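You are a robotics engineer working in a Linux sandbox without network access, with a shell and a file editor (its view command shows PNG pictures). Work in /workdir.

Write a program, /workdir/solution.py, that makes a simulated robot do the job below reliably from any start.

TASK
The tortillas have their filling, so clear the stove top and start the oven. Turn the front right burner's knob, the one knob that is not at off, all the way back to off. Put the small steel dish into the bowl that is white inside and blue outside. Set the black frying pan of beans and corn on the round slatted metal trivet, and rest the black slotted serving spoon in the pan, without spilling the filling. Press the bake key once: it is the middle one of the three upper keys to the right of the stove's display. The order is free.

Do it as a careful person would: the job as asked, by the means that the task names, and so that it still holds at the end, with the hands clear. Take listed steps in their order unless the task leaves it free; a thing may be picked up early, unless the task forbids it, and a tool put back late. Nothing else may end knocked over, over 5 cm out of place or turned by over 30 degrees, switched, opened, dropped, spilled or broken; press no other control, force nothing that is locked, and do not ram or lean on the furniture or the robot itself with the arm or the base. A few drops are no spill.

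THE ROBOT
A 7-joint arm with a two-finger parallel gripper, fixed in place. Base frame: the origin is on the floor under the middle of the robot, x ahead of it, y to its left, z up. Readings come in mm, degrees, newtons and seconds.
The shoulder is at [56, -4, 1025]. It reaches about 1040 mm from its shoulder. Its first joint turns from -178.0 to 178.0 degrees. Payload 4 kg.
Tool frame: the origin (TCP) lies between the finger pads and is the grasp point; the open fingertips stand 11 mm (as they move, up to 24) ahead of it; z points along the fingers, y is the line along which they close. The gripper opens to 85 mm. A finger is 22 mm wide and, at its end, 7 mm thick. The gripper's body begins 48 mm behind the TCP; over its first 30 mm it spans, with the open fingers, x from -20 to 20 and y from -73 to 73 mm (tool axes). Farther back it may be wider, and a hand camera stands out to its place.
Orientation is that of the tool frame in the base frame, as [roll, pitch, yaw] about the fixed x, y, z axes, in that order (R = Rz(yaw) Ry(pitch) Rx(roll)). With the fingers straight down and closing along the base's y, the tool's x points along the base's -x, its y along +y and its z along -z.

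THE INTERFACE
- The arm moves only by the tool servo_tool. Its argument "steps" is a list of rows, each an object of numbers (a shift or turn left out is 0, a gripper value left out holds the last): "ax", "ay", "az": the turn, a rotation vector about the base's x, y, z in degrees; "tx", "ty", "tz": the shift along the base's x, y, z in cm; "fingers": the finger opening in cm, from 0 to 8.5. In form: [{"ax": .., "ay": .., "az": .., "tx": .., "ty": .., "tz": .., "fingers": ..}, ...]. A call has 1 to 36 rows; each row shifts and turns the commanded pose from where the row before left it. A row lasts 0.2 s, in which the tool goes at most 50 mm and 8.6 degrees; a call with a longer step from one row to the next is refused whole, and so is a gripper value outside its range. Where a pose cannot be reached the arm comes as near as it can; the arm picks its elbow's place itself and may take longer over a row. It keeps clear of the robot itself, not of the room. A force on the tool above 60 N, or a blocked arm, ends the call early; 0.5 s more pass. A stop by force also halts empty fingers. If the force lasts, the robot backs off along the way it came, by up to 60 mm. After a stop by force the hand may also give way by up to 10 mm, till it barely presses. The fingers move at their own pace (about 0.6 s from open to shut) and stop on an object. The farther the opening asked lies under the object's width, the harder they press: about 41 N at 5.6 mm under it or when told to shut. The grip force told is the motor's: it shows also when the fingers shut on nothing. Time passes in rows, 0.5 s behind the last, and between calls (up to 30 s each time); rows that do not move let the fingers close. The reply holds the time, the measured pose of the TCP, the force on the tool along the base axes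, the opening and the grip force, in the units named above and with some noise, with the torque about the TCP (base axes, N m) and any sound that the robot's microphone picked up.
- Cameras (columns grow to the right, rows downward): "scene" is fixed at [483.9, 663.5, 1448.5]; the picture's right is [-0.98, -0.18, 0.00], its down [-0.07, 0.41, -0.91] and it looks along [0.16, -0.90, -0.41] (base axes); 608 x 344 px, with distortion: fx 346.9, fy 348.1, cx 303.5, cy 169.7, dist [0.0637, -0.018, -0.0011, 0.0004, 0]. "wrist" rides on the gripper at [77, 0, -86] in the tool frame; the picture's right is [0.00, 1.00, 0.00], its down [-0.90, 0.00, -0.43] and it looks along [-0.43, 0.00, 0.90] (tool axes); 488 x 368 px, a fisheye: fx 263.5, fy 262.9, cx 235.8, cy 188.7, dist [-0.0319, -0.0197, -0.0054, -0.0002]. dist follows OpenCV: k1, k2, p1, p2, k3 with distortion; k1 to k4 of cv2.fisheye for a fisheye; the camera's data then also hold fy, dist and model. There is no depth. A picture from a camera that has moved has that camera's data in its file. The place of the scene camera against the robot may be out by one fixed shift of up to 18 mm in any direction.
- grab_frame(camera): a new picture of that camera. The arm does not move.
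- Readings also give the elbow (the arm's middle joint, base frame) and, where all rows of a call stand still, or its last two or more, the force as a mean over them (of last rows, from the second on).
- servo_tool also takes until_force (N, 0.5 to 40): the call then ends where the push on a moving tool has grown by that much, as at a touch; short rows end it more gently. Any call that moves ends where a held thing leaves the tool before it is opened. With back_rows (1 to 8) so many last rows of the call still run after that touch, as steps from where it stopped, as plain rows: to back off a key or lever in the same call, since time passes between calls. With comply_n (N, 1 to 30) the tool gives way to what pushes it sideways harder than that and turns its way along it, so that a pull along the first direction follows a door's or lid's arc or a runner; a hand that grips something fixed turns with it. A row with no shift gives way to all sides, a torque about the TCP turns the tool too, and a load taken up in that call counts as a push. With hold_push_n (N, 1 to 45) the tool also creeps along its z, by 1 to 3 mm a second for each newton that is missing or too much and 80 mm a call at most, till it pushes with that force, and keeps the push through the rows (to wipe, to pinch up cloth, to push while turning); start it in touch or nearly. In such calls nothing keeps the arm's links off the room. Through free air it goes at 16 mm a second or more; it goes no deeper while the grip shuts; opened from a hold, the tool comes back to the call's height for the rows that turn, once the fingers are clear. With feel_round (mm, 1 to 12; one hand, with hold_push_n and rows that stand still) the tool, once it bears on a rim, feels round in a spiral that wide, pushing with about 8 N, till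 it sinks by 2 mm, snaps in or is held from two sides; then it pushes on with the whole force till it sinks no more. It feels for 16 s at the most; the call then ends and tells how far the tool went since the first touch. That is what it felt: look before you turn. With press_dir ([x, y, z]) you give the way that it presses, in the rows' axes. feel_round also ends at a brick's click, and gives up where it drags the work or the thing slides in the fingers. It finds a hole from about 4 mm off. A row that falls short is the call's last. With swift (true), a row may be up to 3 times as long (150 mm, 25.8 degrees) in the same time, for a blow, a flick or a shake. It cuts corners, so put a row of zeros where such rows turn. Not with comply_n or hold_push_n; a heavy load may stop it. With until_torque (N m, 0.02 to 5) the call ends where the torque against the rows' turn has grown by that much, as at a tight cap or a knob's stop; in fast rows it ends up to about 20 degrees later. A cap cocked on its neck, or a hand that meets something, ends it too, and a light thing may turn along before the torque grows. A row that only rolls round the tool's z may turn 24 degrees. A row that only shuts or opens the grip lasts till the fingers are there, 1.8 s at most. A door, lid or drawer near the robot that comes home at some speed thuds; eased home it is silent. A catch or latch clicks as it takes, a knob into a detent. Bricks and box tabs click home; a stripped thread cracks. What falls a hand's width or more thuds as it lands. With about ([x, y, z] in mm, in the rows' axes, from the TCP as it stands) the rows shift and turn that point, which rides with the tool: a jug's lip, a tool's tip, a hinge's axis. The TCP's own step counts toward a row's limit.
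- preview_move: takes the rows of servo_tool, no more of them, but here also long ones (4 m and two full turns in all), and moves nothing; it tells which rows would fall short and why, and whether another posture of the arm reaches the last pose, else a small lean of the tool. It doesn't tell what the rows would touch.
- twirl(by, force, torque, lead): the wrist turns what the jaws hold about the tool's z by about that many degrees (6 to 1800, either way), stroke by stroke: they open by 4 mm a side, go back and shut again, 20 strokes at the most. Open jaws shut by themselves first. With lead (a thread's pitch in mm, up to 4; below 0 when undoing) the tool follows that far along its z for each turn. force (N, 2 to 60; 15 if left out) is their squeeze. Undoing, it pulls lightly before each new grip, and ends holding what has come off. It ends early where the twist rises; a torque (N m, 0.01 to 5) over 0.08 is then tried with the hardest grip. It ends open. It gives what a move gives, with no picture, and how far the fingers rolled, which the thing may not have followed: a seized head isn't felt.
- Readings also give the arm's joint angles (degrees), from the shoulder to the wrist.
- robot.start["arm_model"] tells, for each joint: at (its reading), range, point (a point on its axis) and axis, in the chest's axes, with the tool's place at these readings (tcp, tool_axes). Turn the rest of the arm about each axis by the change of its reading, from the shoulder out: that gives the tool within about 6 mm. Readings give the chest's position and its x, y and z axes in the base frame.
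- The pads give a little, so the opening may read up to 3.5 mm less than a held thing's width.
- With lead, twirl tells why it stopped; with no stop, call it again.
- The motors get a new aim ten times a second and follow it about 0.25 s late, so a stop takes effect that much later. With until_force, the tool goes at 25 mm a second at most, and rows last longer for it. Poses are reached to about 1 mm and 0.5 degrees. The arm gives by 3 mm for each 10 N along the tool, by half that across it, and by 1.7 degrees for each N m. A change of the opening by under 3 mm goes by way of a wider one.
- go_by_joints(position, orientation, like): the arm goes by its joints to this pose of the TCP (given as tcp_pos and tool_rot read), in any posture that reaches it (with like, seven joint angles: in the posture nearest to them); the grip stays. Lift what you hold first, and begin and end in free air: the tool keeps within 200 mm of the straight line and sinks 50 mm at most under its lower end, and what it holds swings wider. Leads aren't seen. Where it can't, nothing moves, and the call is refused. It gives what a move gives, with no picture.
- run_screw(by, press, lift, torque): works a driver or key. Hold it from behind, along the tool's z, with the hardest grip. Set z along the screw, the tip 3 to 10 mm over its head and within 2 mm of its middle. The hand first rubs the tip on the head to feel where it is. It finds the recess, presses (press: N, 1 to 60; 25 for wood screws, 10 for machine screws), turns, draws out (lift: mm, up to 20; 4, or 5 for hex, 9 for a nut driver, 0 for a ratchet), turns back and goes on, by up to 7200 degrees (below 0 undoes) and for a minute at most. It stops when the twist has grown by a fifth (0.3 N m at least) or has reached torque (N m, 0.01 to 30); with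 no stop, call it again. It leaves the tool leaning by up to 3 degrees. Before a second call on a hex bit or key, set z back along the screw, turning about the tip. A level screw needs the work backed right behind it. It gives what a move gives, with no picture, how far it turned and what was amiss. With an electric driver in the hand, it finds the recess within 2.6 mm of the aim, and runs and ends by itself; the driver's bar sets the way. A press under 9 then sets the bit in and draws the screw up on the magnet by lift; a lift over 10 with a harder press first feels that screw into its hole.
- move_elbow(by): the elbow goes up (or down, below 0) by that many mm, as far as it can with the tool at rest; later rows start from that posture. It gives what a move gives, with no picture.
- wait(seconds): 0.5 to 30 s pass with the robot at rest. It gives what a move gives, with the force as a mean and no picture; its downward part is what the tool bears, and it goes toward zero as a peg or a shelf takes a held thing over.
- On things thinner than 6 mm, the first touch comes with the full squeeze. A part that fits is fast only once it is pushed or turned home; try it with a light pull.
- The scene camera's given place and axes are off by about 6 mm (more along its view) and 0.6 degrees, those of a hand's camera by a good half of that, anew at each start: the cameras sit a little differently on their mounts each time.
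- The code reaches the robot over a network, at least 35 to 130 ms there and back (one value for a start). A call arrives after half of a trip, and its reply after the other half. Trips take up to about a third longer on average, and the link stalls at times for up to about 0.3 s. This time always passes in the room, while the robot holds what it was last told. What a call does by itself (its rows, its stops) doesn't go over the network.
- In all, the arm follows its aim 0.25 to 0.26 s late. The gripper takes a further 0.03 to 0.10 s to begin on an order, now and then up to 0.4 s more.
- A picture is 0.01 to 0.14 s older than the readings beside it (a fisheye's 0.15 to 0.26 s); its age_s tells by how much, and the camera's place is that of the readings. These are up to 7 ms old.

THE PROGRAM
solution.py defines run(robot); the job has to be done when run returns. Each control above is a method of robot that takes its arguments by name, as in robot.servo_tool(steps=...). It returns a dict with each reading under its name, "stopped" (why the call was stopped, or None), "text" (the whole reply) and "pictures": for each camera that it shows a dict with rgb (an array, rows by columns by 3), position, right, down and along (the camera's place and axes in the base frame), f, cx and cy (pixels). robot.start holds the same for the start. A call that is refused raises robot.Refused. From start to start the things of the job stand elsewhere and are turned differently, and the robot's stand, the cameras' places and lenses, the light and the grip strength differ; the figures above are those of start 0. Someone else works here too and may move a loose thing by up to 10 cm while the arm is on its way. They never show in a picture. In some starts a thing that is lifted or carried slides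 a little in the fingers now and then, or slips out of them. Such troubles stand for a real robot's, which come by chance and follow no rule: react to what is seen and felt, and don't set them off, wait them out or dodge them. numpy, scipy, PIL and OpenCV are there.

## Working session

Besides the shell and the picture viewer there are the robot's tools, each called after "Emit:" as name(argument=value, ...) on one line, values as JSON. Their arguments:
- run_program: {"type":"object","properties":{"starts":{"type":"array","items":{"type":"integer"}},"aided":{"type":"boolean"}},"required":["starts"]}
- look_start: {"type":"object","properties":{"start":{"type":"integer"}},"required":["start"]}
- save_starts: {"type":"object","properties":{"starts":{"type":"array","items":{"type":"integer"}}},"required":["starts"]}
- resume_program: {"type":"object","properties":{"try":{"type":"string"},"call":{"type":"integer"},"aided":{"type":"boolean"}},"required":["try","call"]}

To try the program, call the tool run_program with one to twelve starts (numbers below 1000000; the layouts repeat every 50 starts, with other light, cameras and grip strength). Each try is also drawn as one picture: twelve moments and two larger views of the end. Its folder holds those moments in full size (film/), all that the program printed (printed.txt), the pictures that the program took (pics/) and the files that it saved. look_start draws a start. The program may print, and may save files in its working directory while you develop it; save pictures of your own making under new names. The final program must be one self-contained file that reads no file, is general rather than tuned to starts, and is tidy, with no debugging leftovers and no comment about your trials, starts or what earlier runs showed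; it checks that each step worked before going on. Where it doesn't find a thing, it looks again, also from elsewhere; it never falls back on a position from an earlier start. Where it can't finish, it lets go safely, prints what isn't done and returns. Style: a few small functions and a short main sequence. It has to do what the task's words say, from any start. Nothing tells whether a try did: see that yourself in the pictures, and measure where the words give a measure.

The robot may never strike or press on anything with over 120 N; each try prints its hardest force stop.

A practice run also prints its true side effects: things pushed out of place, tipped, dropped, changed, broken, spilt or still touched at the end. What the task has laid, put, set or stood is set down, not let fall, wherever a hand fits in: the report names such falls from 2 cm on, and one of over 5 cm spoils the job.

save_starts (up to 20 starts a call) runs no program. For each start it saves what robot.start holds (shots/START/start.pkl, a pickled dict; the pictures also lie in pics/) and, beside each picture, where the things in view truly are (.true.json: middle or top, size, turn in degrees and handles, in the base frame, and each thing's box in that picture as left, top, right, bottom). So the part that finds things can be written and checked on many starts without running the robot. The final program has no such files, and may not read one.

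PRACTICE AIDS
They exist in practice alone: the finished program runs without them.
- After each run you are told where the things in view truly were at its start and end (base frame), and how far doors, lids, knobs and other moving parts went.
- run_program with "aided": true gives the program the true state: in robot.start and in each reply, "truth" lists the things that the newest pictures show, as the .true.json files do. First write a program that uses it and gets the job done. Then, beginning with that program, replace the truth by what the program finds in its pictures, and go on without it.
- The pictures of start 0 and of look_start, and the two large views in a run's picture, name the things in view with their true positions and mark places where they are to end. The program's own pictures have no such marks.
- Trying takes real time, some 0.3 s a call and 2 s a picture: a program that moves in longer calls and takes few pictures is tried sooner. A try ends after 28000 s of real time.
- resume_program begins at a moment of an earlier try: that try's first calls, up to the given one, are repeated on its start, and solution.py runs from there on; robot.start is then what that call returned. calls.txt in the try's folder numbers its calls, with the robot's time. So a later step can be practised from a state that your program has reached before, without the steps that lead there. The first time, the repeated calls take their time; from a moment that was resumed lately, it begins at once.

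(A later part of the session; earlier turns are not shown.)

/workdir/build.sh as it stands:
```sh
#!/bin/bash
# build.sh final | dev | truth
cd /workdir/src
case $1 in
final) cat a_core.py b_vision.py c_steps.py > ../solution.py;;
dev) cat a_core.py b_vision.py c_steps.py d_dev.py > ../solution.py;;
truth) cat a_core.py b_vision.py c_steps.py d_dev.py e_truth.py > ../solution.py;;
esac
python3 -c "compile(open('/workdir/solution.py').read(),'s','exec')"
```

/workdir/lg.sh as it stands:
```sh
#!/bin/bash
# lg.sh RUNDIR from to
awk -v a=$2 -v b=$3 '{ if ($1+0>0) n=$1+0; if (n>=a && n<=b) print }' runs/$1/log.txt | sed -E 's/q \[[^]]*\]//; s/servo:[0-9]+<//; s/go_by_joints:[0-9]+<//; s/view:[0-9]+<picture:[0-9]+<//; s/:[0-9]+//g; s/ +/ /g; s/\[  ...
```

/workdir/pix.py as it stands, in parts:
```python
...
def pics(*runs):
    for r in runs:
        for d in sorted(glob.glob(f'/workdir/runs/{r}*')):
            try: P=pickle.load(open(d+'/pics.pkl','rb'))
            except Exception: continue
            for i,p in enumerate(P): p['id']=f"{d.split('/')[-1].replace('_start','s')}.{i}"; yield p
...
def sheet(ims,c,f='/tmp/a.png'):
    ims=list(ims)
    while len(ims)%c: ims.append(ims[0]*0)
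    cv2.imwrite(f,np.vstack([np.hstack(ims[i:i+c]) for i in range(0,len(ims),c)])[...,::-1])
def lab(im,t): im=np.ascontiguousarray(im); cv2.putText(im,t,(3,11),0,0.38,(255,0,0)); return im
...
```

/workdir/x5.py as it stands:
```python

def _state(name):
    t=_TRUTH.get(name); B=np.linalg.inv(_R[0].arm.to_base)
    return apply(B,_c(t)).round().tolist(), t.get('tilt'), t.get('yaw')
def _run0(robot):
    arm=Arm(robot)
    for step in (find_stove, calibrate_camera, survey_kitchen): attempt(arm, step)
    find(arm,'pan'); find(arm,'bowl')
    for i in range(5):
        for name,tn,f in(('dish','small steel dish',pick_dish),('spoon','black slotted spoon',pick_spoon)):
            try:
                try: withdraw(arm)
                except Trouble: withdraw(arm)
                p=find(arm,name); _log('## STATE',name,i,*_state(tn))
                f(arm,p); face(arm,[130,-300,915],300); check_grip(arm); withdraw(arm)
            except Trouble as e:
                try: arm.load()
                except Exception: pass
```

Emit:
run_program(starts=[305,111,217,310,312,314,315,316], aided=true)

```text
start 305: the program ran to its end; ended at 605 s after 280 calls; force stops 0; side effects: none; picture: runs/028_start305/film.png
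truly, at the start (base frame, mm): front right burner knob middle [321.0, -205.0, 838.0], turned to 90.0 degrees (shut 0.0, open 180.0); small steel dish middle [760.0, 51.0, 924.0], turned -150.0 degrees; leftover bowl top [329.0, -761.0, 923.0], turned -146.0 degrees; frying pan middle [501.0, -250.0, 999.0], turned -90.0 degrees; trivet middle [369.0, -451.0, 924.0], turned -130.0 degrees; black slotted spoon middle [580.0, -615.0, 930.0], turned -90.0 degrees
truly, at the end (base frame, mm): front right burner knob middle [321.0, -205.0, 838.0], turned to 90.0 degrees (shut 0.0, open 180.0); small steel dish middle [745.0, 59.0, 924.0], turned -154.0 degrees; leftover bowl top [329.0, -761.0, 923.0], turned -146.0 degrees; frying pan middle [501.0, -250.0, 999.0], turned -90.0 degrees; trivet middle [369.0, -451.0, 924.0], turned -130.0 degrees; black slotted spoon middle [559.0, -619.0, 930.0], turned -98.0 degrees; open bag of shredded cheese middle [686.0, -562.0, 1010.0], turned -92.0 degrees; browning dial middle [729.0, -688.0, 964.0], turned to 100.0 degrees (shut 0.0, open 240.0); toaster lever middle [827.0, -632.0, 1012.0], slid to -0.0 (shut 0.0, open 58.0); toaster middle [854.0, -626.0, 994.0], turned -90.0 degrees; blender power key middle [731.0, -850.0, 1011.0], slid to -0.0 (shut 0.0, open 2.0); cereal bowl middle [329.0, -761.0, 949.0], turned -146.0 degrees; blender pulse key middle [731.0, -910.0, 1011.0], slid to -0.0 (shut 0.0, open 2.0); slotted wooden block middle [885.0, -435.0, 1008.0], turned -90.0 degrees; blender base middle [797.0, -880.0, 997.0], turned -90.0 degrees; teal cutting mat middle [797.0, -905.0, 916.0], turned -90.0 degrees
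truly, parts that move: front right burner knob turns from 0 (shut) to 180 (open) degrees: 90 at the start, 90 to 90 on the way, 90 at the end; back right burner knob turns from 0 (shut) to 180 (open) degrees: 0 at the start, 0 to 0 on the way, 0 at the end; bake key slides from 0 (shut) to 2 (open) mm: -0 at the start, -0 to -0 on the way, -0 at the end; top drawer slides from 0 (shut) to 475 (open) mm: 0 at the start, 0 to 0 on the way, 0 at the end; browning dial turns from 0 (shut) to 240 (open) degrees: 100 at the start, 100 to 100 on the way, 100 at the end; toaster lever slides from 0 (shut) to 58 (open) mm: -0 at the start, -0 to -0 on the way, -0 at the end; blender power key slides from 0 (shut) to 2 (open) mm: -0 at the start, -0 to -0 on the way, -0 at the end; blender pulse key slides from 0 (shut) to 2 (open) mm: -0 at the start, -0 to -0 on the way, -0 at the end

start 111: the program ran to its end; ended at 642 s after 298 calls; force stops 0; side effects: black spoon was dropped, not set down; black slotted spoon was let fall 11 cm into its place; picture: runs/028_start111/film.png
truly, at the start (base frame, mm): front right burner knob middle [371.0, -155.0, 838.0], turned to 90.0 degrees (shut 0.0, open 180.0); small steel dish middle [847.0, 104.0, 924.0], turned -152.0 degrees; leftover bowl top [405.0, -701.0, 923.0], turned -80.0 degrees; frying pan middle [551.0, -200.0, 999.0], turned -90.0 degrees; trivet middle [431.0, -425.0, 924.0], turned -168.0 degrees; black slotted spoon middle [630.0, -565.0, 930.0], turned -90.0 degrees; front tortilla middle [539.0, 298.0, 951.0]; right grate middle [664.0, -97.0, 927.0], turned -90.0 degrees; baking sheet middle [632.0, 306.0, 959.0], turned -90.0 degrees; back right burner knob middle [371.0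, -76.0, 838.0], turned to 0.0 degrees (shut 0.0, open 180.0); left grate middle [664.0, 297.0, 927.0], turned -90.0 degrees; back tortilla middle [734.0, 292.0, 952.0]; back left burner knob middle [371.0, 276.0, 838.0], turned to 0.0 degrees (shut 0.0, open 180.0); back right burner cap middle [782.0, -97.0, 930.0], turned -90.0 degrees; front left burner knob middle [371.0, 355.0, 838.0], turned to 0.0 degrees (shut 0.0, open 180.0)
truly, at the end (base frame, mm): front right burner knob middle [371.0, -155.0, 838.0], turned to 90.0 degrees (shut 0.0, open 180.0); small steel dish middle [838.0, 107.0, 924.0], turned -147.0 degrees; leftover bowl top [405.0, -701.0, 923.0], turned -80.0 degrees; frying pan middle [551.0, -200.0, 999.0], turned -90.0 degrees; trivet middle [431.0, -425.0, 924.0], turned -168.0 degrees; black slotted spoon middle [593.0, -622.0, 930.0], turned -120.0 degrees; open bag of shredded cheese middle [736.0, -512.0, 1010.0], turned -92.0 degrees; browning dial middle [779.0, -638.0, 964.0], turned to 100.0 degrees (shut 0.0, open 240.0); toaster lever middle [877.0, -582.0, 1012.0], slid to -0.0 (shut 0.0, open 58.0); toaster middle [904.0, -576.0, 994.0], turned -90.0 degrees; top drawer middle [498.0, -540.0, 778.0], slid to 0.0 (shut 0.0, open 475.0); blender power key middle [781.0, -800.0, 1011.0], slid to -0.0 (shut 0.0, open 2.0); cereal bowl middle [405.0, -701.0, 949.0], turned -80.0 degrees; slotted wooden block middle [935.0, -385.0, 1008.0], turned -90.0 degrees; blender pulse key middle [781.0, -860.0, 1011.0], slid to -0.0 (shut 0.0, open 2.0); blender base middle [847.0, -830.0, 997.0], turned -90.0 degrees
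truly, parts that move: front right burner knob turns from 0 (shut) to 180 (open) degrees: 90 at the start, 90 to 90 on the way, 90 at the end; back right burner knob turns from 0 (shut) to 180 (open) degrees: 0 at the start, 0 to 0 on the way, 0 at the end; back left burner knob turns from 0 (shut) to 180 (open) degrees: 0 at the start, 0 to 0 on the way, 0 at the end; front left burner knob turns from 0 (shut) to 180 (open) degrees: 0 at the start, 0 to 0 on the way, 0 at the end; top drawer slides from 0 (shut) to 475 (open) mm: 0 at the start, 0 to 0 on the way, 0 at the end; browning dial turns from 0 (shut) to 240 (open) degrees: 100 at the start, 100 to 100 on the way, 100 at the end; toaster lever slides from 0 (shut) to 58 (open) mm: -0 at the start, -0 to -0 on the way, -0 at the end; blender power key slides from 0 (shut) to 2 (open) mm: -0 at the start, -0 to -0 on the way, -0 at the end

start 217: the program ran to its end; ended at 609 s after 283 calls; force stops 0; side effects: none; picture: runs/028_start217/film.png
truly, at the start (base frame, mm): front right burner knob middle [321.0, -155.0, 838.0], turned to 90.0 degrees (shut 0.0, open 180.0); small steel dish middle [765.0, 102.0, 924.0], turned -98.0 degrees; leftover bowl top [329.0, -851.0, 923.0], turned 3.0 degrees; frying pan middle [501.0, -200.0, 999.0], turned -90.0 degrees; trivet middle [322.0, -532.0, 924.0], turned 140.0 degrees; black slotted spoon middle [532.0, -678.0, 930.0], turned -87.0 degrees; right grate middle [614.0, -97.0, 927.0], turned -90.0 degrees; back right burner knob middle [321.0, -76.0, 838.0], turned to 0.0 degrees (shut 0.0, open 180.0)
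truly, at the end (base frame, mm): front right burner knob middle [321.0, -155.0, 838.0], turned to 90.0 degrees (shut 0.0, open 180.0); small steel dish middle [761.0, 107.0, 924.0], turned -119.0 degrees; leftover bowl top [329.0, -851.0, 923.0], turned 3.0 degrees; frying pan middle [501.0, -200.0, 999.0], turned -90.0 degrees; trivet middle [322.0, -532.0, 924.0], turned 140.0 degrees; black slotted spoon middle [597.0, -679.0, 930.0], turned -107.0 degrees; browning dial middle [729.0, -638.0, 964.0], turned to 100.0 degrees (shut 0.0, open 240.0); open bag of shredded cheese middle [690.0, -512.0, 1009.0]; blender power key middle [731.0, -800.0, 1011.0], slid to -0.0 (shut 0.0, open 2.0); blender pulse key middle [731.0, -860.0, 1011.0], slid to -0.0 (shut 0.0, open 2.0); toaster lever middle [827.0, -582.0, 1012.0], slid to -0.0 (shut 0.0, open 58.0); toaster middle [854.0, -576.0, 994.0], turned -90.0 degrees; blender base middle [797.0, -830.0, 997.0], turned -90.0 degrees; teal cutting mat middle [797.0, -855.0, 916.0], turned -90.0 degrees; blender jar middle [831.0, -855.0, 1172.0], turned -90.0 degrees; cereal bowl middle [329.0, -851.0, 949.0], turned 3.0 degrees
truly, parts that move: front right burner knob turns from 0 (shut) to 180 (open) degrees: 90 at the start, 90 to 90 on the way, 90 at the end; back right burner knob turns from 0 (shut) to 180 (open) degrees: 0 at the start, 0 to 0 on the way, 0 at the end; bake key slides from 0 (shut) to 2 (open) mm: -0 at the start, -0 to -0 on the way, -0 at the end; browning dial turns from 0 (shut) to 240 (open) degrees: 100 at the start, 100 to 100 on the way, 100 at the end; toaster lever slides from 0 (shut) to 58 (open) mm: -0 at the start, -0 to -0 on the way, -0 at the end; blender power key slides from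 0 (shut) to 2 (open) mm: -0 at the start, -0 to -0 on the way, -0 at the end; blender pulse key slides from 0 (shut) to 2 (open) mm: -0 at the start, -0 to -0 on the way, -0 at the end; top drawer slides from 0 (shut) to 475 (open) mm: 0 at the start, 0 to 0 on the way, 0 at the end

start 310: the program ran to its end; ended at 671 s after 307 calls; force stops 0; side effects: none; picture: runs/028_start310/film.png
truly, at the start (base frame, mm): front right burner knob middle [321.0, -155.0, 838.0], turned to 90.0 degrees (shut 0.0, open 180.0); small steel dish middle [800.0, 114.0, 924.0], turned 99.0 degrees; frying pan middle [501.0, -200.0, 999.0], turned -90.0 degrees; trivet middle [304.0, -441.0, 924.0], turned -177.0 degrees; black slotted spoon middle [580.0, -565.0, 930.0], turned -90.0 degrees; bake key middle [910.0, 35.0, 1144.0], slid to -0.0 (shut 0.0, open 2.0); right grate middle [614.0, -97.0, 927.0], turned -90.0 degrees; front tortilla middle [489.0, 298.0, 951.0]; baking sheet middle [582.0, 306.0, 959.0], turned -90.0 degrees; back right burner cap middle [732.0, -97.0, 930.0], turned -90.0 degrees; back tortilla middle [684.0, 292.0, 952.0]; back right burner knob middle [321.0, -76.0, 838.0], turned to 0.0 degrees (shut 0.0, open 180.0); down arrow key middle [904.0, 57.0, 1114.0], slid to -0.0 (shut 0.0, open 2.0); off key middle [904.0, 31.0, 1115.0], slid to -0.0 (shut 0.0, open 2.0); key lock key middle [904.0, 7.0, 1116.0], slid to -0.0 (shut 0.0, open 2.0); up arrow key middle [910.0, 61.0, 1143.0], slid to -0.0 (shut 0.0, open 2.0)
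truly, at the end (base frame, mm): front right burner knob middle [321.0, -155.0, 838.0], turned to 90.0 degrees (shut 0.0, open 180.0); small steel dish middle [758.0, 102.0, 924.0], turned 98.0 degrees; leftover bowl top [423.0, -722.0, 923.0], turned -22.0 degrees; frying pan middle [501.0, -200.0, 999.0], turned -90.0 degrees; trivet middle [304.0, -441.0, 924.0], turned -177.0 degrees; black slotted spoon middle [594.0, -570.0, 930.0], turned -89.0 degrees; bake key middle [910.0, 35.0, 1144.0], slid to -0.0 (shut 0.0, open 2.0); open bag of shredded cheese middle [686.0, -512.0, 1010.0], turned -92.0 degrees; browning dial middle [729.0, -638.0, 964.0], turned to 100.0 degrees (shut 0.0, open 240.0); toaster lever middle [827.0, -582.0, 1012.0], slid to -0.0 (shut 0.0, open 58.0); cereal bowl middle [423.0, -722.0, 949.0], turned -22.0 degrees; toaster middle [854.0, -576.0, 994.0], turned -90.0 degrees; blender power key middle [731.0, -800.0, 1011.0], slid to -0.0 (shut 0.0, open 2.0); top drawer middle [448.0, -540.0, 778.0], slid to 0.0 (shut 0.0, open 475.0); blender pulse key middle [731.0, -860.0, 1011.0], slid to -0.0 (shut 0.0, open 2.0); slotted wooden block middle [885.0, -385.0, 1008.0], turned -90.0 degrees
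truly, parts that move: front right burner knob turns from 0 (shut) to 180 (open) degrees: 90 at the start, 90 to 90 on the way, 90 at the end; bake key slides from 0 (shut) to 2 (open) mm: -0 at the start, -0 to -0 on the way, -0 at the end; back right burner knob turns from 0 (shut) to 180 (open) degrees: 0 at the start, 0 to 0 on the way, 0 at the end; down arrow key slides from 0 (shut) to 2 (open) mm: -0 at the start, -0 to -0 on the way, -0 at the end; off key slides from 0 (shut) to 2 (open) mm: -0 at the start, -0 to -0 on the way, -0 at the end; key lock key slides from 0 (shut) to 2 (open) mm: -0 at the start, -0 to -0 on the way, -0 at the end; up arrow key slides from 0 (shut) to 2 (open) mm: -0 at the start, -0 to -0 on the way, -0 at the end; top drawer slides from 0 (shut) to 475 (open) mm: 0 at the start, 0 to 0 on the way, 0 at the end

start 312: the program ran to its end; ended at 585 s after 265 calls; force stops 0; side effects: none; picture: runs/028_start312/film.png
truly, at the start (base frame, mm): front right burner knob middle [321.0, -155.0, 838.0], turned to 90.0 degrees (shut 0.0, open 180.0); small steel dish middle [727.0, 110.0, 924.0], turned -87.0 degrees; leftover bowl top [410.0, -791.0, 923.0], turned 115.0 degrees; frying pan middle [501.0, -200.0, 999.0], turned -90.0 degrees; trivet middle [363.0, -434.0, 924.0], turned -52.0 degrees; black slotted spoon middle [580.0, -565.0, 930.0], turned -90.0 degrees; bake key middle [910.0, 35.0, 1144.0], slid to -0.0 (shut 0.0, open 2.0); front tortilla middle [489.0, 298.0, 951.0]; baking sheet middle [582.0, 306.0, 959.0], turned -90.0 degrees
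truly, at the end (base frame, mm): front right burner knob middle [321.0, -155.0, 838.0], turned to 90.0 degrees (shut 0.0, open 180.0); small steel dish middle [710.0, 100.0, 924.0], turned -73.0 degrees; leftover bowl top [410.0, -791.0, 923.0], turned 115.0 degrees; frying pan middle [501.0, -200.0, 999.0], turned -90.0 degrees; trivet middle [363.0, -434.0, 924.0], turned -52.0 degrees; black slotted spoon middle [578.0, -567.0, 930.0], turned -93.0 degrees; bake key middle [910.0, 35.0, 1144.0], slid to -0.0 (shut 0.0, open 2.0); open bag of shredded cheese middle [686.0, -512.0, 1010.0], turned -92.0 degrees; browning dial middle [729.0, -638.0, 964.0], turned to 100.0 degrees (shut 0.0, open 240.0); toaster lever middle [827.0, -583.0, 1012.0], slid to -0.0 (shut 0.0, open 58.0); toaster middle [854.0, -576.0, 994.0], turned -90.0 degrees; blender power key middle [731.0, -800.0, 1011.0], slid to -0.0 (shut 0.0, open 2.0); top drawer middle [447.0, -540.0, 778.0], slid to 0.0 (shut 0.0, open 475.0); cereal bowl middle [410.0, -791.0, 949.0], turned 115.0 degrees; blender pulse key middle [731.0, -860.0, 1011.0], slid to -0.0 (shut 0.0, open 2.0); slotted wooden block middle [885.0, -385.0, 1008.0], turned -90.0 degrees
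truly, parts that move: front right burner knob turns from 0 (shut) to 180 (open) degrees: 90 at the start, 90 to 90 on the way, 90 at the end; bake key slides from 0 (shut) to 2 (open) mm: -0 at the start, -0 to -0 on the way, -0 at the end; back right burner knob turns from 0 (shut) to 180 (open) degrees: 0 at the start, 0 to 0 on the way, 0 at the end; top drawer slides from 0 (shut) to 475 (open) mm: 0 at the start, 0 to 0 on the way, 0 at the end; browning dial turns from 0 (shut) to 240 (open) degrees: 100 at the start, 100 to 100 on the way, 100 at the end; toaster lever slides from 0 (shut) to 58 (open) mm: -0 at the start, -0 to -0 on the way, -0 at the end; narrow cupboard drawer slides from 0 (shut) to 475 (open) mm: 0 at the start, 0 to 0 on the way, 0 at the end; blender power key slides from 0 (shut) to 2 (open) mm: -0 at the start, -0 to -0 on the way, -0 at the end

start 314: the program ran to its end; ended at 562 s after 256 calls; force stops 0; side effects: none; picture: runs/028_start314/film.png
truly, at the start (base frame, mm): front right burner knob middle [321.0, -155.0, 838.0], turned to 90.0 degrees (shut 0.0, open 180.0); small steel dish middle [754.0, 99.0, 924.0], turned 22.0 degrees; leftover bowl top [502.0, -849.0, 923.0], turned 75.0 degrees; frying pan middle [501.0, -200.0, 999.0], turned -90.0 degrees; trivet middle [316.0, -463.0, 924.0], turned 93.0 degrees; black slotted spoon middle [580.0, -565.0, 930.0], turned -90.0 degrees; bake key middle [910.0, 35.0, 1144.0], slid to -0.0 (shut 0.0, open 2.0); front tortilla middle [489.0, 298.0, 951.0]
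truly, at the end (base frame, mm): front right burner knob middle [321.0, -155.0, 838.0], turned to 90.0 degrees (shut 0.0, open 180.0); small steel dish middle [720.0, 80.0, 924.0], turned 93.0 degrees; leftover bowl top [502.0, -849.0, 923.0], turned 75.0 degrees; frying pan middle [501.0, -200.0, 999.0], turned -90.0 degrees; trivet middle [316.0, -463.0, 924.0], turned 93.0 degrees; black slotted spoon middle [569.0, -570.0, 930.0], turned -95.0 degrees; bake key middle [910.0, 35.0, 1144.0], slid to -0.0 (shut 0.0, open 2.0); open bag of shredded cheese middle [686.0, -512.0, 1010.0], turned -92.0 degrees; browning dial middle [729.0, -638.0, 964.0], turned to 100.0 degrees (shut 0.0, open 240.0); toaster lever middle [827.0, -583.0, 1012.0], slid to -0.0 (shut 0.0, open 58.0); toaster middle [854.0, -576.0, 994.0], turned -90.0 degrees; blender power key middle [731.0, -800.0, 1011.0], slid to -0.0 (shut 0.0, open 2.0); top drawer middle [447.0, -540.0, 778.0], slid to 0.0 (shut 0.0, open 475.0); cereal bowl middle [502.0, -849.0, 949.0], turned 75.0 degrees; blender pulse key middle [731.0, -860.0, 1011.0], slid to -0.0 (shut 0.0, open 2.0); slotted wooden block middle [885.0, -385.0, 1008.0], turned -90.0 degrees
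truly, parts that move: front right burner knob turns from 0 (shut) to 180 (open) degrees: 90 at the start, 90 to 90 on the way, 90 at the end; bake key slides from 0 (shut) to 2 (open) mm: -0 at the start, -0 to -0 on the way, -0 at the end; back right burner knob turns from 0 (shut) to 180 (open) degrees: 0 at the start, 0 to 0 on the way, 0 at the end; top drawer slides from 0 (shut) to 475 (open) mm: 0 at the start, 0 to 0 on the way, 0 at the end; browning dial turns from 0 (shut) to 240 (open) degrees: 100 at the start, 100 to 100 on the way, 100 at the end; toaster lever slides from 0 (shut) to 58 (open) mm: -0 at the start, -0 to -0 on the way, -0 at the end; blender power key slides from 0 (shut) to 2 (open) mm: -0 at the start, -0 to -0 on the way, -0 at the end; blender pulse key slides from 0 (shut) to 2 (open) mm: -0 at the start, -0 to -0 on the way, -0 at the end

start 315: the program ran to its end; ended at 570 s after 269 calls; force stops 0; side effects: none; picture: runs/028_start315/film.png
truly, at the start (base frame, mm): front right burner knob middle [271.0, -205.0, 838.0], turned to 90.0 degrees (shut 0.0, open 180.0); small steel dish middle [657.0, 61.0, 924.0], turned 89.0 degrees; leftover bowl top [316.0, -840.0, 923.0], turned -67.0 degrees; frying pan middle [451.0, -250.0, 999.0], turned -90.0 degrees; trivet middle [276.0, -506.0, 924.0], turned 145.0 degrees; black slotted spoon middle [532.0, -735.0, 930.0], turned 92.0 degrees; front tortilla middle [439.0, 248.0, 951.0]; baking sheet middle [532.0, 256.0, 959.0], turned -90.0 degrees; left grate middle [564.0, 247.0, 927.0], turned -90.0 degrees
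truly, at the end (base frame, mm): small steel dish middle [618.0, 57.0, 924.0], turned 98.0 degrees; leftover bowl top [316.0, -840.0, 923.0], turned -67.0 degrees; frying pan middle [451.0, -250.0, 999.0], turned -90.0 degrees; trivet middle [276.0, -506.0, 924.0], turned 145.0 degrees; black slotted spoon middle [532.0, -738.0, 930.0], turned 84.0 degrees; blender power key middle [681.0, -850.0, 1011.0], slid to -0.0 (shut 0.0, open 2.0); open bag of shredded cheese middle [636.0, -562.0, 1010.0], turned -92.0 degrees; blender pulse key middle [681.0, -910.0, 1011.0], slid to -0.0 (shut 0.0, open 2.0); cereal bowl middle [316.0, -840.0, 949.0], turned -67.0 degrees; toaster lever middle [777.0, -632.0, 1012.0], slid to -0.0 (shut 0.0, open 58.0); blender base middle [747.0, -880.0, 997.0], turned -90.0 degrees; toaster middle [804.0, -626.0, 994.0], turned -90.0 degrees; teal cutting mat middle [747.0, -905.0, 916.0], turned -90.0 degrees; blender jar middle [781.0, -905.0, 1172.0], turned -90.0 degrees; electric can opener middle [887.0, -808.0, 1005.0], turned -90.0 degrees; slotted wooden block middle [835.0, -435.0, 1008.0], turned -90.0 degrees
truly, parts that move: front right burner knob turns from 0 (shut) to 180 (open) degrees: 90 at the start, 90 to 90 on the way, 90 at the end; back right burner knob turns from 0 (shut) to 180 (open) degrees: 0 at the start, 0 to 0 on the way, 0 at the end; bake key slides from 0 (shut) to 2 (open) mm: -0 at the start, -0 to -0 on the way, -0 at the end; top drawer slides from 0 (shut) to 475 (open) mm: 0 at the start, 0 to 0 on the way, 0 at the end; browning dial turns from 0 (shut) to 240 (open) degrees: 100 at the start, 100 to 100 on the way, 100 at the end; toaster lever slides from 0 (shut) to 58 (open) mm: -0 at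 the start, -0 to -0 on the way, -0 at the end; blender power key slides from 0 (shut) to 2 (open) mm: -0 at the start, -0 to -0 on the way, -0 at the end; blender pulse key slides from 0 (shut) to 2 (open) mm: -0 at the start, -0 to -0 on the way, -0 at the end

start 316: the program ran to its end; ended at 570 s after 257 calls; force stops 0; side effects: none; picture: runs/028_start316/film.png
truly, at the start (base frame, mm): front right burner knob middle [266.0, 259.0, 838.0], turned to 90.0 degrees (shut 0.0, open 180.0); small steel dish middle [401.0, 755.0, 924.0], turned -37.0 degrees; frying pan middle [425.0, 355.0, 999.0], turned -45.0 degrees; trivet middle [515.0, 2.0, 924.0], turned -160.0 degrees; black slotted spoon middle [739.0, 152.0, 930.0], turned -45.0 degrees; bake key middle [548.0, 810.0, 1144.0], slid to -0.0 (shut 0.0, open 2.0)
truly, at the end (base frame, mm): front right burner knob middle [266.0, 259.0, 838.0], turned to 90.0 degrees (shut 0.0, open 180.0); small steel dish middle [405.0, 746.0, 924.0], turned -48.0 degrees; frying pan middle [425.0, 355.0, 999.0], turned -45.0 degrees; trivet middle [515.0, 2.0, 924.0], turned -160.0 degrees; black slotted spoon middle [750.0, 139.0, 930.0], turned -35.0 degrees; bake key middle [548.0, 810.0, 1144.0], slid to -0.0 (shut 0.0, open 2.0); open bag of shredded cheese middle [776.0, 265.0, 1010.0], turned -47.0 degrees; browning dial middle [896.0, 206.0, 964.0], turned to 100.0 degrees (shut 0.0, open 240.0); toaster lever middle [926.0, 315.0, 1012.0], slid to -0.0 (shut 0.0, open 58.0); blender power key middle [1012.0, 93.0, 1011.0], slid to -0.0 (shut 0.0, open 2.0); toaster middle [940.0, 338.0, 994.0], turned -45.0 degrees; top drawer middle [628.0, 76.0, 778.0], slid to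 0.0 (shut 0.0, open 475.0); blender pulse key middle [1054.0, 51.0, 1011.0], slid to -0.0 (shut 0.0, open 2.0); cereal bowl middle [936.0, -118.0, 949.0], turned -104.0 degrees; blender base middle [1080.0, 119.0, 997.0], turned -45.0 degrees; slotted wooden block middle [827.0, 495.0, 1008.0], turned -45.0 degrees
truly, parts that move: front right burner knob turns from 0 (shut) to 180 (open) degrees: 90 at the start, 90 to 90 on the way, 90 at the end; bake key slides from 0 (shut) to 2 (open) mm: -0 at the start, -0 to -0 on the way, -0 at the end; back right burner knob turns from 0 (shut) to 180 (open) degrees: 0 at the start, 0 to 0 on the way, 0 at the end; top drawer slides from 0 (shut) to 475 (open) mm: 0 at the start, 0 to 0 on the way, 0 at the end; browning dial turns from 0 (shut) to 240 (open) degrees: 100 at the start, 100 to 100 on the way, 100 at the end; toaster lever slides from 0 (shut) to 58 (open) mm: -0 at the start, -0 to -0 on the way, -0 at the end; narrow cupboard drawer slides from 0 (shut) to 475 (open) mm: 0 at the start, 0 to 0 on the way, 0 at the end; blender power key slides from 0 (shut) to 2 (open) mm: -0 at the start, -0 to -0 on the way, -0 at the end
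```

```bash
cd /workdir; python3 rep.py 028 | grep -v "STATE" | grep -v MOVED | cut -c1-170; for s in 111 217 305 310 314; do echo $s; grep -E "## (STATE|TROUBLE)" runs/028_start$s/log.txt | cut -c4-60 | tr '\n' '|'; echo; done
```

```text
028s111 HEARD 85 thud travel:361<begin:378<face:768
028s111 TROUBLE a move was stopped: the held thing left the tool; the commanded pose is now the measured one call 85 go_by_joints:373<travel:361<begin:378<
028s111 TROUBLE the fingers shut on nothing call 133 pick:887<pick_spoon:1060
028s111 TROUBLE a move was stopped: stopped in row 7: the held thing left the tool; the commanded pose is now the measured one call 239 move:404<pick:889<p
028s217 TROUBLE the spoon has been moved call 83 check_same_place:813<check_unmoved:824<pick:880<pick_spoon:1060
028s217 TROUBLE a move was stopped: stopped in row 7: the held thing left the tool; the commanded pose is now the measured one call 131 move:404<pick:889<p
028s217 TROUBLE a move was stopped: stopped in row 7: the held thing left the tool; the commanded pose is now the measured one call 147 move:404<pick:889<p
028s305 TROUBLE a move was stopped: stopped in row 7: the held thing left the tool; the commanded pose is now the measured one call 188 move:404<pick:889<p
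028s305 TROUBLE a move was stopped: stopped in row 7: the held thing left the tool; the commanded pose is now the measured one call 204 move:404<pick:889<p
028s312 TROUBLE a move was stopped: stopped in row 7: the held thing left the tool; the commanded pose is now the measured one call 133 move:404<pick:889<p
028s312 TROUBLE a move was stopped: stopped in row 7: the held thing left the tool; the commanded pose is now the measured one call 149 move:404<pick:889<p
028s312 TROUBLE a move was stopped: stopped in row 7: the held thing left the tool; the commanded pose is now the measured one call 241 move:404<pick:889<p
028s314 TROUBLE a move was stopped: stopped in row 7: the held thing left the tool; the commanded pose is now the measured one call 55 move:404<pick:889<pi
028s314 TROUBLE the fingers are empty call 97 check_grip:902<pick:890<pick_dish:999
028s314 TROUBLE a move was stopped: the held thing left the tool; the commanded pose is now the measured one call 99 go_by_joints:373<travel:361<begin:378<
028s314 TROUBLE a move was stopped: stopped in row 7: the held thing left the tool; the commanded pose is now the measured one call 146 move:404<pick:889<p
028s315 TROUBLE the fingers met something on the way in call 220 pick:882<pick_dish:999
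028s315 TROUBLE the fingers are empty call 241 check_grip:902<pick:890<pick_spoon:1060
028s315 TROUBLE a move was stopped: the held thing left the tool; the commanded pose is now the measured one call 243 go_by_joints:373<travel:361<begin:378
028s316 TROUBLE the fingers are empty call 183 check_grip:902<pick:890<pick_spoon:1060
028s316 TROUBLE a move was stopped: the held thing left the tool; the commanded pose is now the measured one call 185 go_by_joints:373<travel:361<begin:378
111
STATE dish 0 [477.0, 260.0, 924.0] 0 -152.0|STATE spoon 0 [258.0, -409.0, 930.0] 0 -90.0|TROUBLE a move was stopped: the held thing left the tool;|STATE dish 1 [476.0, 259.0, 924.0] 0 -152.0|STATE spoon 1 [207.0, -459.0, 930.0] 157 -124.0|TROUBLE the fingers shut on nothing call 133 pick:887<pic|STATE dish 2 [472.0, 258.0, 924.0] 0 -158.0|STATE spoon 2 [207.0, -459.0, 930.0] 157 -124.0|STATE dish 3 [472.0, 264.0, 924.0] 0 -158.0|STATE spoon 3 [210.0, -459.0, 930.0] 157 -124.0|TROUBLE a move was stopped: stopped in row 7: the held th|STATE dish 4 [468.0, 265.0, 924.0] 0 -149.0|STATE spoon 4 [224.0, -465.0, 930.0] 161 -121.0|
217
STATE dish 0 [443.0, 256.0, 924.0] 0 -98.0|STATE spoon 0 [215.0, -526.0, 930.0] 0 -87.0|TROUBLE the spoon has been moved call 83 check_same_place|STATE dish 1 [442.0, 259.0, 924.0] 0 -88.0|STATE spoon 1 [284.0, -520.0, 930.0] 0 -95.0|TROUBLE a move was stopped: stopped in row 7: the held th|STATE dish 2 [446.0, 258.0, 924.0] 0 -94.0|TROUBLE a move was stopped: stopped in row 7: the held th|STATE spoon 2 [290.0, -527.0, 930.0] 0 -98.0|STATE dish 3 [437.0, 261.0, 924.0] 0 -111.0|STATE spoon 3 [287.0, -529.0, 930.0] 0 -101.0|STATE dish 4 [437.0, 262.0, 924.0] 0 -113.0|STATE spoon 4 [282.0, -527.0, 930.0] 0 -105.0|
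305
STATE dish 0 [442.0, 256.0, 924.0] 0 -150.0|STATE spoon 0 [266.0, -411.0, 930.0] 0 -90.0|STATE dish 1 [442.0, 255.0, 924.0] 0 -152.0|STATE spoon 1 [263.0, -412.0, 930.0] 0 -91.0|STATE dish 2 [442.0, 254.0, 924.0] 0 -150.0|STATE spoon 2 [261.0, -413.0, 930.0] 0 -92.0|TROUBLE a move was stopped: stopped in row 7: the held th|STATE dish 3 [442.0, 255.0, 924.0] 0 -146.0|TROUBLE a move was stopped: stopped in row 7: the held th|STATE spoon 3 [254.0, -414.0, 930.0] 0 -95.0|STATE dish 4 [429.0, 263.0, 924.0] 0 -158.0|STATE spoon 4 [251.0, -415.0, 930.0] 0 -96.0|
310
STATE dish 0 [480.0, 266.0, 924.0] 0 99.0|STATE spoon 0 [258.0, -412.0, 930.0] 0 -90.0|STATE dish 1 [443.0, 259.0, 924.0] 0 95.0|STATE spoon 1 [261.0, -413.0, 930.0] 0 -90.0|STATE dish 2 [443.0, 257.0, 924.0] 0 99.0|STATE spoon 2 [263.0, -414.0, 930.0] 0 -90.0|STATE dish 3 [440.0, 256.0, 924.0] 0 99.0|STATE spoon 3 [266.0, -416.0, 930.0] 0 -89.0|STATE dish 4 [439.0, 256.0, 924.0] 0 100.0|STATE spoon 4 [268.0, -418.0, 930.0] 0 -89.0|
314
STATE dish 0 [432.0, 258.0, 924.0] 0 22.0|TROUBLE a move was stopped: stopped in row 7: the held th|STATE spoon 0 [262.0, -407.0, 930.0] 0 -90.0|STATE dish 1 [430.0, 255.0, 924.0] 0 21.0|TROUBLE the fingers are empty call 97 check_grip:902<pick|TROUBLE a move was stopped: the held thing left the tool;|STATE dish 2 [395.0, 237.0, 924.0] 0 87.0|STATE spoon 2 [259.0, -407.0, 930.0] 0 -91.0|TROUBLE a move was stopped: stopped in row 7: the held th|STATE dish 3 [395.0, 239.0, 924.0] 0 91.0|STATE spoon 3 [249.0, -411.0, 930.0] 0 -95.0|STATE dish 4 [397.0, 238.0, 924.0] 0 92.0|STATE spoon 4 [250.0, -412.0, 930.0] 0 -95.0|
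```

```bash
cd /workdir; for x in 111:85 111:239 217:131 217:147 305:188 305:204 312:133 312:149 314:55 314:97 315:241 316:183; do s=${x%:*}; n=${x#*:}; echo "== $x"; ./lg.sh 028_start$s $((n-3)) $((n+1)) 125 | grep -v "^#" | grep -v PIC; done; grep -c . runs/028_start111/calls.txt; head -30 runs/028_start305/printed.txt
```

```text
== 111:85
82 servo t171 [256.8 -390.9 954.1] e F [1.2 -1. 0.2] w 36.1 0.0 move<pick<pick_spoon
83 servo t172 [257.7 -390. 954.7] e F [0.4 -0.8 0.1] w 16.6 37.4 grip<pick<pick_spoon
84 servo t174 [256.6 -388.7 1054.1] e F [-0.3 -0.1 -0.7] w 16.6 37.7 move<pick<pick_spoon
85 go_by t178 [112.3 -421.8 1164.1] e F [-0.9 -0.2 0.2] w 0.0 30.4 the held thing left the tool; the commanded pose is now th
86 wait t179 [112.4 -422. 1163.8] e [0 0 0] [0 0 0] F [0.7 0.4 0.8] w 0.0 30.8 load
== 111:239
236 servo t510 [250.3 -345.9 992.3] e F [-1.3 -1. -0.2] w 43.9 0.0 move<check_unmoved<pick<pick_spoon
237 servo t512 [262.7 -365.4 947.5] e F [-0.8 0.6 0.2] w 43.9 0.1 move<pick<pick_spoon
238 servo t514 [263.2 -364.7 947.6] e F [0.3 0.6 0.4] w 26.1 37.5 grip<pick<pick_spoon
239 servo t516 [262.9 -364.7 1035.4] e F [-0.2 1.3 1.2] w 0.0 28.2 stopped in row 7: the held thing left the tool; the comman
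240 wait t517 [262.8 -364.3 1035.4] e [0 0 0] [0 0 0] F [0.1 -0.4 -0.1] w 0.0 28.4 load
== 217:131
129 servo t270 [278.3 -500.3 954. ] e F [-1. -0. -0.4] w 35.8 0.0 move<pick<pick_spoon
130 servo t272 [278.3 -500.3 954.3] e F [0.5 -0.7 0.7] w 16.2 37.8 grip<pick<pick_spoon
131 servo t274 [279.1 -499.6 1041.9] e F [1.3 1.1 -0.6] w 0.0 30.4 stopped in row 7: the held thing left the tool; the comman
132 wait t275 [278.9 -499.3 1044.5] e [0 0 3] [0 0 0] F [-0.7 -0.1 0.1] w 0.0 30.4 load
== 217:147
145 servo t304 [398.9 266.1 943.1] e F [0.2 -0.4 -0.3] w 21.9 0.1 move<pick<pick_dish
146 servo t305 [398.8 265.9 943.1] e F [0.6 0.3 1. ] w 5.8 35.2 grip<pick<pick_dish
147 servo t307 [400.1 264.3 1032.5] e F [0. -0.4 1.1] w 0.0 30.6 stopped in row 7: the held thing left the tool; the commande
148 wait t308 [400.3 264. 1030.2] e [0 0 -2] [0 0 0] F [0.1 -0.2 -0.4] w 0.0 30.2 load
== 305:188
186 servo t403 [257.5 -394.9 956.2] e F [-0. 0.5 -0.3] w 36.0 0.0 move<pick<pick_spoon
187 servo t404 [257.5 -394.8 956.1] e F [-0.6 -0.6 0.3] w 16.4 27.7 grip<pick<pick_spoon
188 servo t406 [257.3 -395.8 1036.5] e F [0. -1.1 0.2] w 0.0 23.2 stopped in row 7: the held thing left the tool; the command
189 wait t407 [257.4 -395.4 1037.7] e [0 0 1] [0 0 0] F [-0.2 -0.4 -0.4] w 0.0 22.4 load
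== 305:204
202 servo t436 [394.7 270.6 942.5] e F [1.2 0.1 0. ] w 22.0 0.1 move<pick<pick_dish
203 servo t437 [395.1 270.4 943.2] e F [0.8 -0.3 1.5] w 4.3 24.9 grip<pick<pick_dish
204 servo t439 [394.9 271.6 1033.8] e F [-0.5 -0.1 1.8] w 0.0 22.8 stopped in row 7: the held thing left the tool; the comman
205 wait t440 [394.6 271.9 1031.8] e [0 0 -2] [0 0 0] F [-0.1 -1.9 0.1] w 0.0 22.7 load
== 312:133
131 servo t287 [259.6 -389.4 954.1] e F [-0.3 0.4 -0.2] w 35.6 0.1 move<pick<pick_spoon
132 servo t288 [259.6 -389.6 954.3] e F [-0.4 -0.1 0.2] w 16.5 34.5 grip<pick<pick_spoon
133 servo t290 [259.4 -391.3 1045.3] e F [-0.3 -0. 1. ] w 0.3 27.6 stopped in row 7: the held thing left the tool; the comman
134 wait t292 [259.3 -391.3 1044.3] e [0 0 -1] [0 0 0] F [-0.2 0.5 0.1] w 0.3 28.5 load
== 312:149
147 servo t321 [365.2 239.7 943.9] e F [-0.9 -0.3 -0.6] w 22.1 0.1 move<pick<pick_dish
148 servo t322 [365.1 239.9 943.9] e F [0.3 -0.9 0.2] w 4.0 32.4 grip<pick<pick_dish
149 servo t324 [366.8 241.3 1028.6] e F [0.3 0. -0.3] w 0.0 28.3 stopped in row 7: the held thing left the tool; the commande
150 wait t325 [366.9 241.3 1026.5] e [0 0 -2] [0 0 0] F [-0.1 0.6 -0.1] w 0.0 27.5 load
== 314:55
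53 servo t110 [389.3 233.4 943.2] e F [0.6 0.1 -0.4] w 22.0 0.1 move<pick<pick_dish
54 servo t111 [389.4 233.5 943.6] e F [0.4 0.1 2.1] w 4.7 18.1 grip<pick<pick_dish
55 servo t113 [389.8 234. 1024.8] e F [-0.3 -0.3 0.6] w 0.2 16.0 stopped in row 7: the held thing left the tool; the commande
56 wait t114 [389.4 233.9 1023.3] e [0 0 -2] [0 0 0] F [0.4 0.2 0.3] w 0.2 16.4 load
== 314:97
95 servo t202 [389. 231.1 943.6] e F [0.6 0.1 0. ] w 22.5 0.0 move<pick<pick_dish
96 servo t203 [389. 231.1 943.4] e F [0. -0.1 -0.4] w 5.3 18.8 grip<pick<pick_dish
97 servo t205 [388.2 231.9 1044.1] e F [-0. 0.8 0.3] w 0.2 15.7 move<pick<pick_dish
98 wait t206 [387.9 231.9 1043.7] e [-1 0 0] [0 0 0] F [0.3 0.6 -0.3] w 0.2 15.3 load
== 315:241
238 servo t504 [260.7 -490.2 983.6] e F [0.1 0.7 0.6] w 35.5 0.2 move<check_unmoved<pick<pick_spoon
239 servo t506 [267.6 -528.4 951.9] e F [-0.8 0.4 0.3] w 35.5 0.0 move<pick<pick_spoon
240 servo t508 [267.8 -528.2 951.7] e F [0.2 -0.5 -0.4] w 16.0 24.5 grip<pick<pick_spoon
241 servo t510 [268.1 -529. 1049.6] e F [-0.3 -0.3 -0.2] w 0.1 20.5 move<pick<pick_spoon
242 wait t511 [268.1 -529. 1050.4] e [0 0 -2] [0 0 0] F [0.1 -1.3 0.9] w 0.1 20.5 load
== 316:183
181 servo t400 [258.3 -389.8 954.6] e F [-0.4 0.4 0.3] w 36.2 0.1 move<pick<pick_spoon
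182 servo t402 [258.2 -389.8 955.1] e F [-0.2 -0.1 0.1] w 16.4 39.0 grip<pick<pick_spoon
183 servo t404 [256.6 -390.3 1055.7] e F [0.5 -0.4 -0.9] w 0.1 31.2 move<pick<pick_spoon
184 wait t405 [256.7 -390.3 1055.2] e [-1 0 0] [0 0 0] F [-0.1 0.6 -0.2] w 0.1 31.2 load
298
```

```bash
cd /workdir
./build.sh dev
```

```text
(no output)
```

Emit:
resume_program(try="026_start111", call=157, aided=true)

```text
start 111: the program ran to its end; ended at 1202 s after 398 calls; force stops 0; side effects: black spoon was dropped, not set down; black slotted spoon was let fall 22 cm into its place; picture: runs/029_start111/film.png
truly, at the start (base frame, mm): front right burner knob middle [371.0, -155.0, 838.0], turned to 90.0 degrees (shut 0.0, open 180.0); small steel dish middle [847.0, 104.0, 924.0], turned -152.0 degrees; leftover bowl top [405.0, -701.0, 923.0], turned -80.0 degrees; frying pan middle [551.0, -200.0, 999.0], turned -90.0 degrees; trivet middle [431.0, -425.0, 924.0], turned -168.0 degrees; black slotted spoon middle [630.0, -565.0, 930.0], turned -90.0 degrees; front tortilla middle [539.0, 298.0, 951.0]; right grate middle [664.0, -97.0, 927.0], turned -90.0 degrees; baking sheet middle [632.0, 306.0, 959.0], turned -90.0 degrees; back right burner knob middle [371.0, -76.0, 838.0], turned to 0.0 degrees (shut 0.0, open 180.0); left grate middle [664.0, 297.0, 927.0], turned -90.0 degrees; back tortilla middle [734.0, 292.0, 952.0]; back left burner knob middle [371.0, 276.0, 838.0], turned to 0.0 degrees (shut 0.0, open 180.0); back right burner cap middle [782.0, -97.0, 930.0], turned -90.0 degrees; front left burner knob middle [371.0, 355.0, 838.0], turned to 0.0 degrees (shut 0.0, open 180.0)
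truly, at the end (base frame, mm): front right burner knob middle [371.0, -155.0, 838.0], turned to 0.0 degrees (shut 0.0, open 180.0); small steel dish middle [407.0, -705.0, 935.0], turned 87.0 degrees; leftover bowl top [406.0, -700.0, 923.0], turned -78.0 degrees; frying pan middle [398.0, -506.0, 986.0], turned -114.0 degrees; black slotted spoon middle [379.0, -388.0, 980.0], turned -43.0 degrees; open bag of shredded cheese middle [736.0, -512.0, 1010.0], turned -92.0 degrees; cereal bowl middle [406.0, -700.0, 949.0], turned -78.0 degrees; front right burner cap middle [545.0, -97.0, 930.0], turned -90.0 degrees
truly, parts that move: front right burner knob turns from 0 (shut) to 180 (open) degrees: 90 at the start, -0 to 90 on the way, 0 at the end; back right burner knob turns from 0 (shut) to 180 (open) degrees: 0 at the start, 0 to 0 on the way, 0 at the end; back left burner knob turns from 0 (shut) to 180 (open) degrees: 0 at the start, 0 to 0 on the way, 0 at the end; front left burner knob turns from 0 (shut) to 180 (open) degrees: 0 at the start, 0 to 0 on the way, 0 at the end; top drawer slides from 0 (shut) to 475 (open) mm: 0 at the start, 0 to 0 on the way, 0 at the end; browning dial turns from 0 (shut) to 240 (open) degrees: 100 at the start, 100 to 100 on the way, 100 at the end; toaster lever slides from 0 (shut) to 58 (open) mm: -0 at the start, -0 to -0 on the way, -0 at the end; blender power key slides from 0 (shut) to 2 (open) mm: -0 at the start, -0 to -0 on the way, -0 at the end
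spoon_into_pan: the spoon is not to be seen
spoon_into_pan: the spoon is not to be seen
spoon_into_pan: the spoon is not to be seen
spoon_into_pan: the spoon is not to be seen
spoon_into_pan: the spoon is not to be seen
spoon_into_pan: the spoon is not to be seen
spoon_into_pan: the spoon is not to be seen
spoon_into_pan: the spoon is not to be seen
Not done: spoon_into_pan
```

```bash
cd /workdir; ./lg.sh 028_start315 208 224 150 | grep -v "go_by"; grep -E "## (STATE dish|MOVED small)" runs/028_start315/log.txt; python3 rep.py 028 -q -s | cut -c1-250; cat > t.py <<'E'
from pix import *
P=[p for p in pics('028_start315') if 205<p['n']<221]
sheet([lab(p['data']['rgb'],p['id']+' '+str(p['n'])) for p in P],2)
E
OMP_NUM_THREADS=1 timeout 100 python3 t.py
```

```text
211 PIC 33 wrist sighting<find
#S spot_dish pic 33 0.95 ok 346.9 262.1 912.0 0.0 err -1.5 1.5 0.0
## STATE dish 3 [348.0, 261.0, 924.0] 0 98.0
212 servo t448 [299.6 260. 1086.7] e F [0.1 0.3 0.1] w 21.7 0.1 grip<pick<pick_dish
217 servo t461 [235.8 265.2 1007.4] e F [-0.4 -0.1 -0.4] w 21.7 0.0 move<pick<pick_dish
218 servo t464 [279.3 250.3 968.4] e F [0. 0.2 -0.3] w 21.7 0.1 move<pick<pick_dish
219 PIC 34 wrist sighting<check_unmoved<pick<pick_dish
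#S spot_dish pic 34 0.53 ok 347.2 260.9 912.0 0.0 err -1.3 0.4 0.0
220 servo t466 [302. 240.4 948.2] e F [0.9 -0. 1.6] w 21.7 0.1 stopped in row 2: the force on the tool changed by as much as was aske move<pick<pick_d
## TROUBLE the fingers met something on the way in call 220 pick<pick_dish
221 wait t467 [301.8 240.5 947.8] e [0 0 0] [0 0 0] F [0.9 -2.5 1.7] w 21.7 0.0 load
222 servo t469 [276.2 251.7 1060.1] e F [-0.3 0.7 0.4] w 21.7 0.1 move<withdraw
## STATE dish 0 [387.0, 265.0, 924.0] 0 89.0
## STATE dish 1 [347.0, 268.0, 924.0] 0 85.0
## STATE dish 2 [348.0, 265.0, 924.0] 0 89.0
## STATE dish 3 [348.0, 261.0, 924.0] 0 98.0
028s111 HEARD 85 thud travel:361<begin:378<face:768
spot_stove n 8 true scores [56.  57.4 58.5] rej 0 mean [-2.9  1.4 -0.3] sd [4.3 7.3 0.7] max [ 9.8 13.8  1.5] | false []
spot_pan n 32 true scores [75. 77. 80.] rej 0 mean [-0.3  0.4 -0.1] sd [2.5 2.3 0.3] max [6.9 5.6 0.6] | false []
measure_stove n 8 true scores [62.  68.3 77. ] rej 0 mean [-1.2  0.4 -0.1] sd [1.6 2.4 0.3] max [4.8 4.1 0.4] | false []
spot_bowl n 17 true scores [39.  44.8 59. ] rej 1 mean [ 0.3 -0.6  0. ] sd [0.9 1.  0. ] max [1.7 2.3 0. ] | false []
spot_dish n 98 true scores [40. 48. 69.] rej 16 mean [-1.3  0.   0. ] sd [1.2 0.9 0. ] max [4.4 2.2 0. ] | false [('028s315.22', 0.32), ('028s315.28', 0.31), ('028s310.15', 0.28)]
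spot_spoon n 96 true scores [32.  40.1 79.5] rej 12 mean [ 0.1  1.2 -0.2] sd [1.2 2.2 0.5] max [3.3 6.2 1. ] | false [('028s315.40', 0.4), ('028s111.33', 0.35), ('028s111.27', 0.34)]
```

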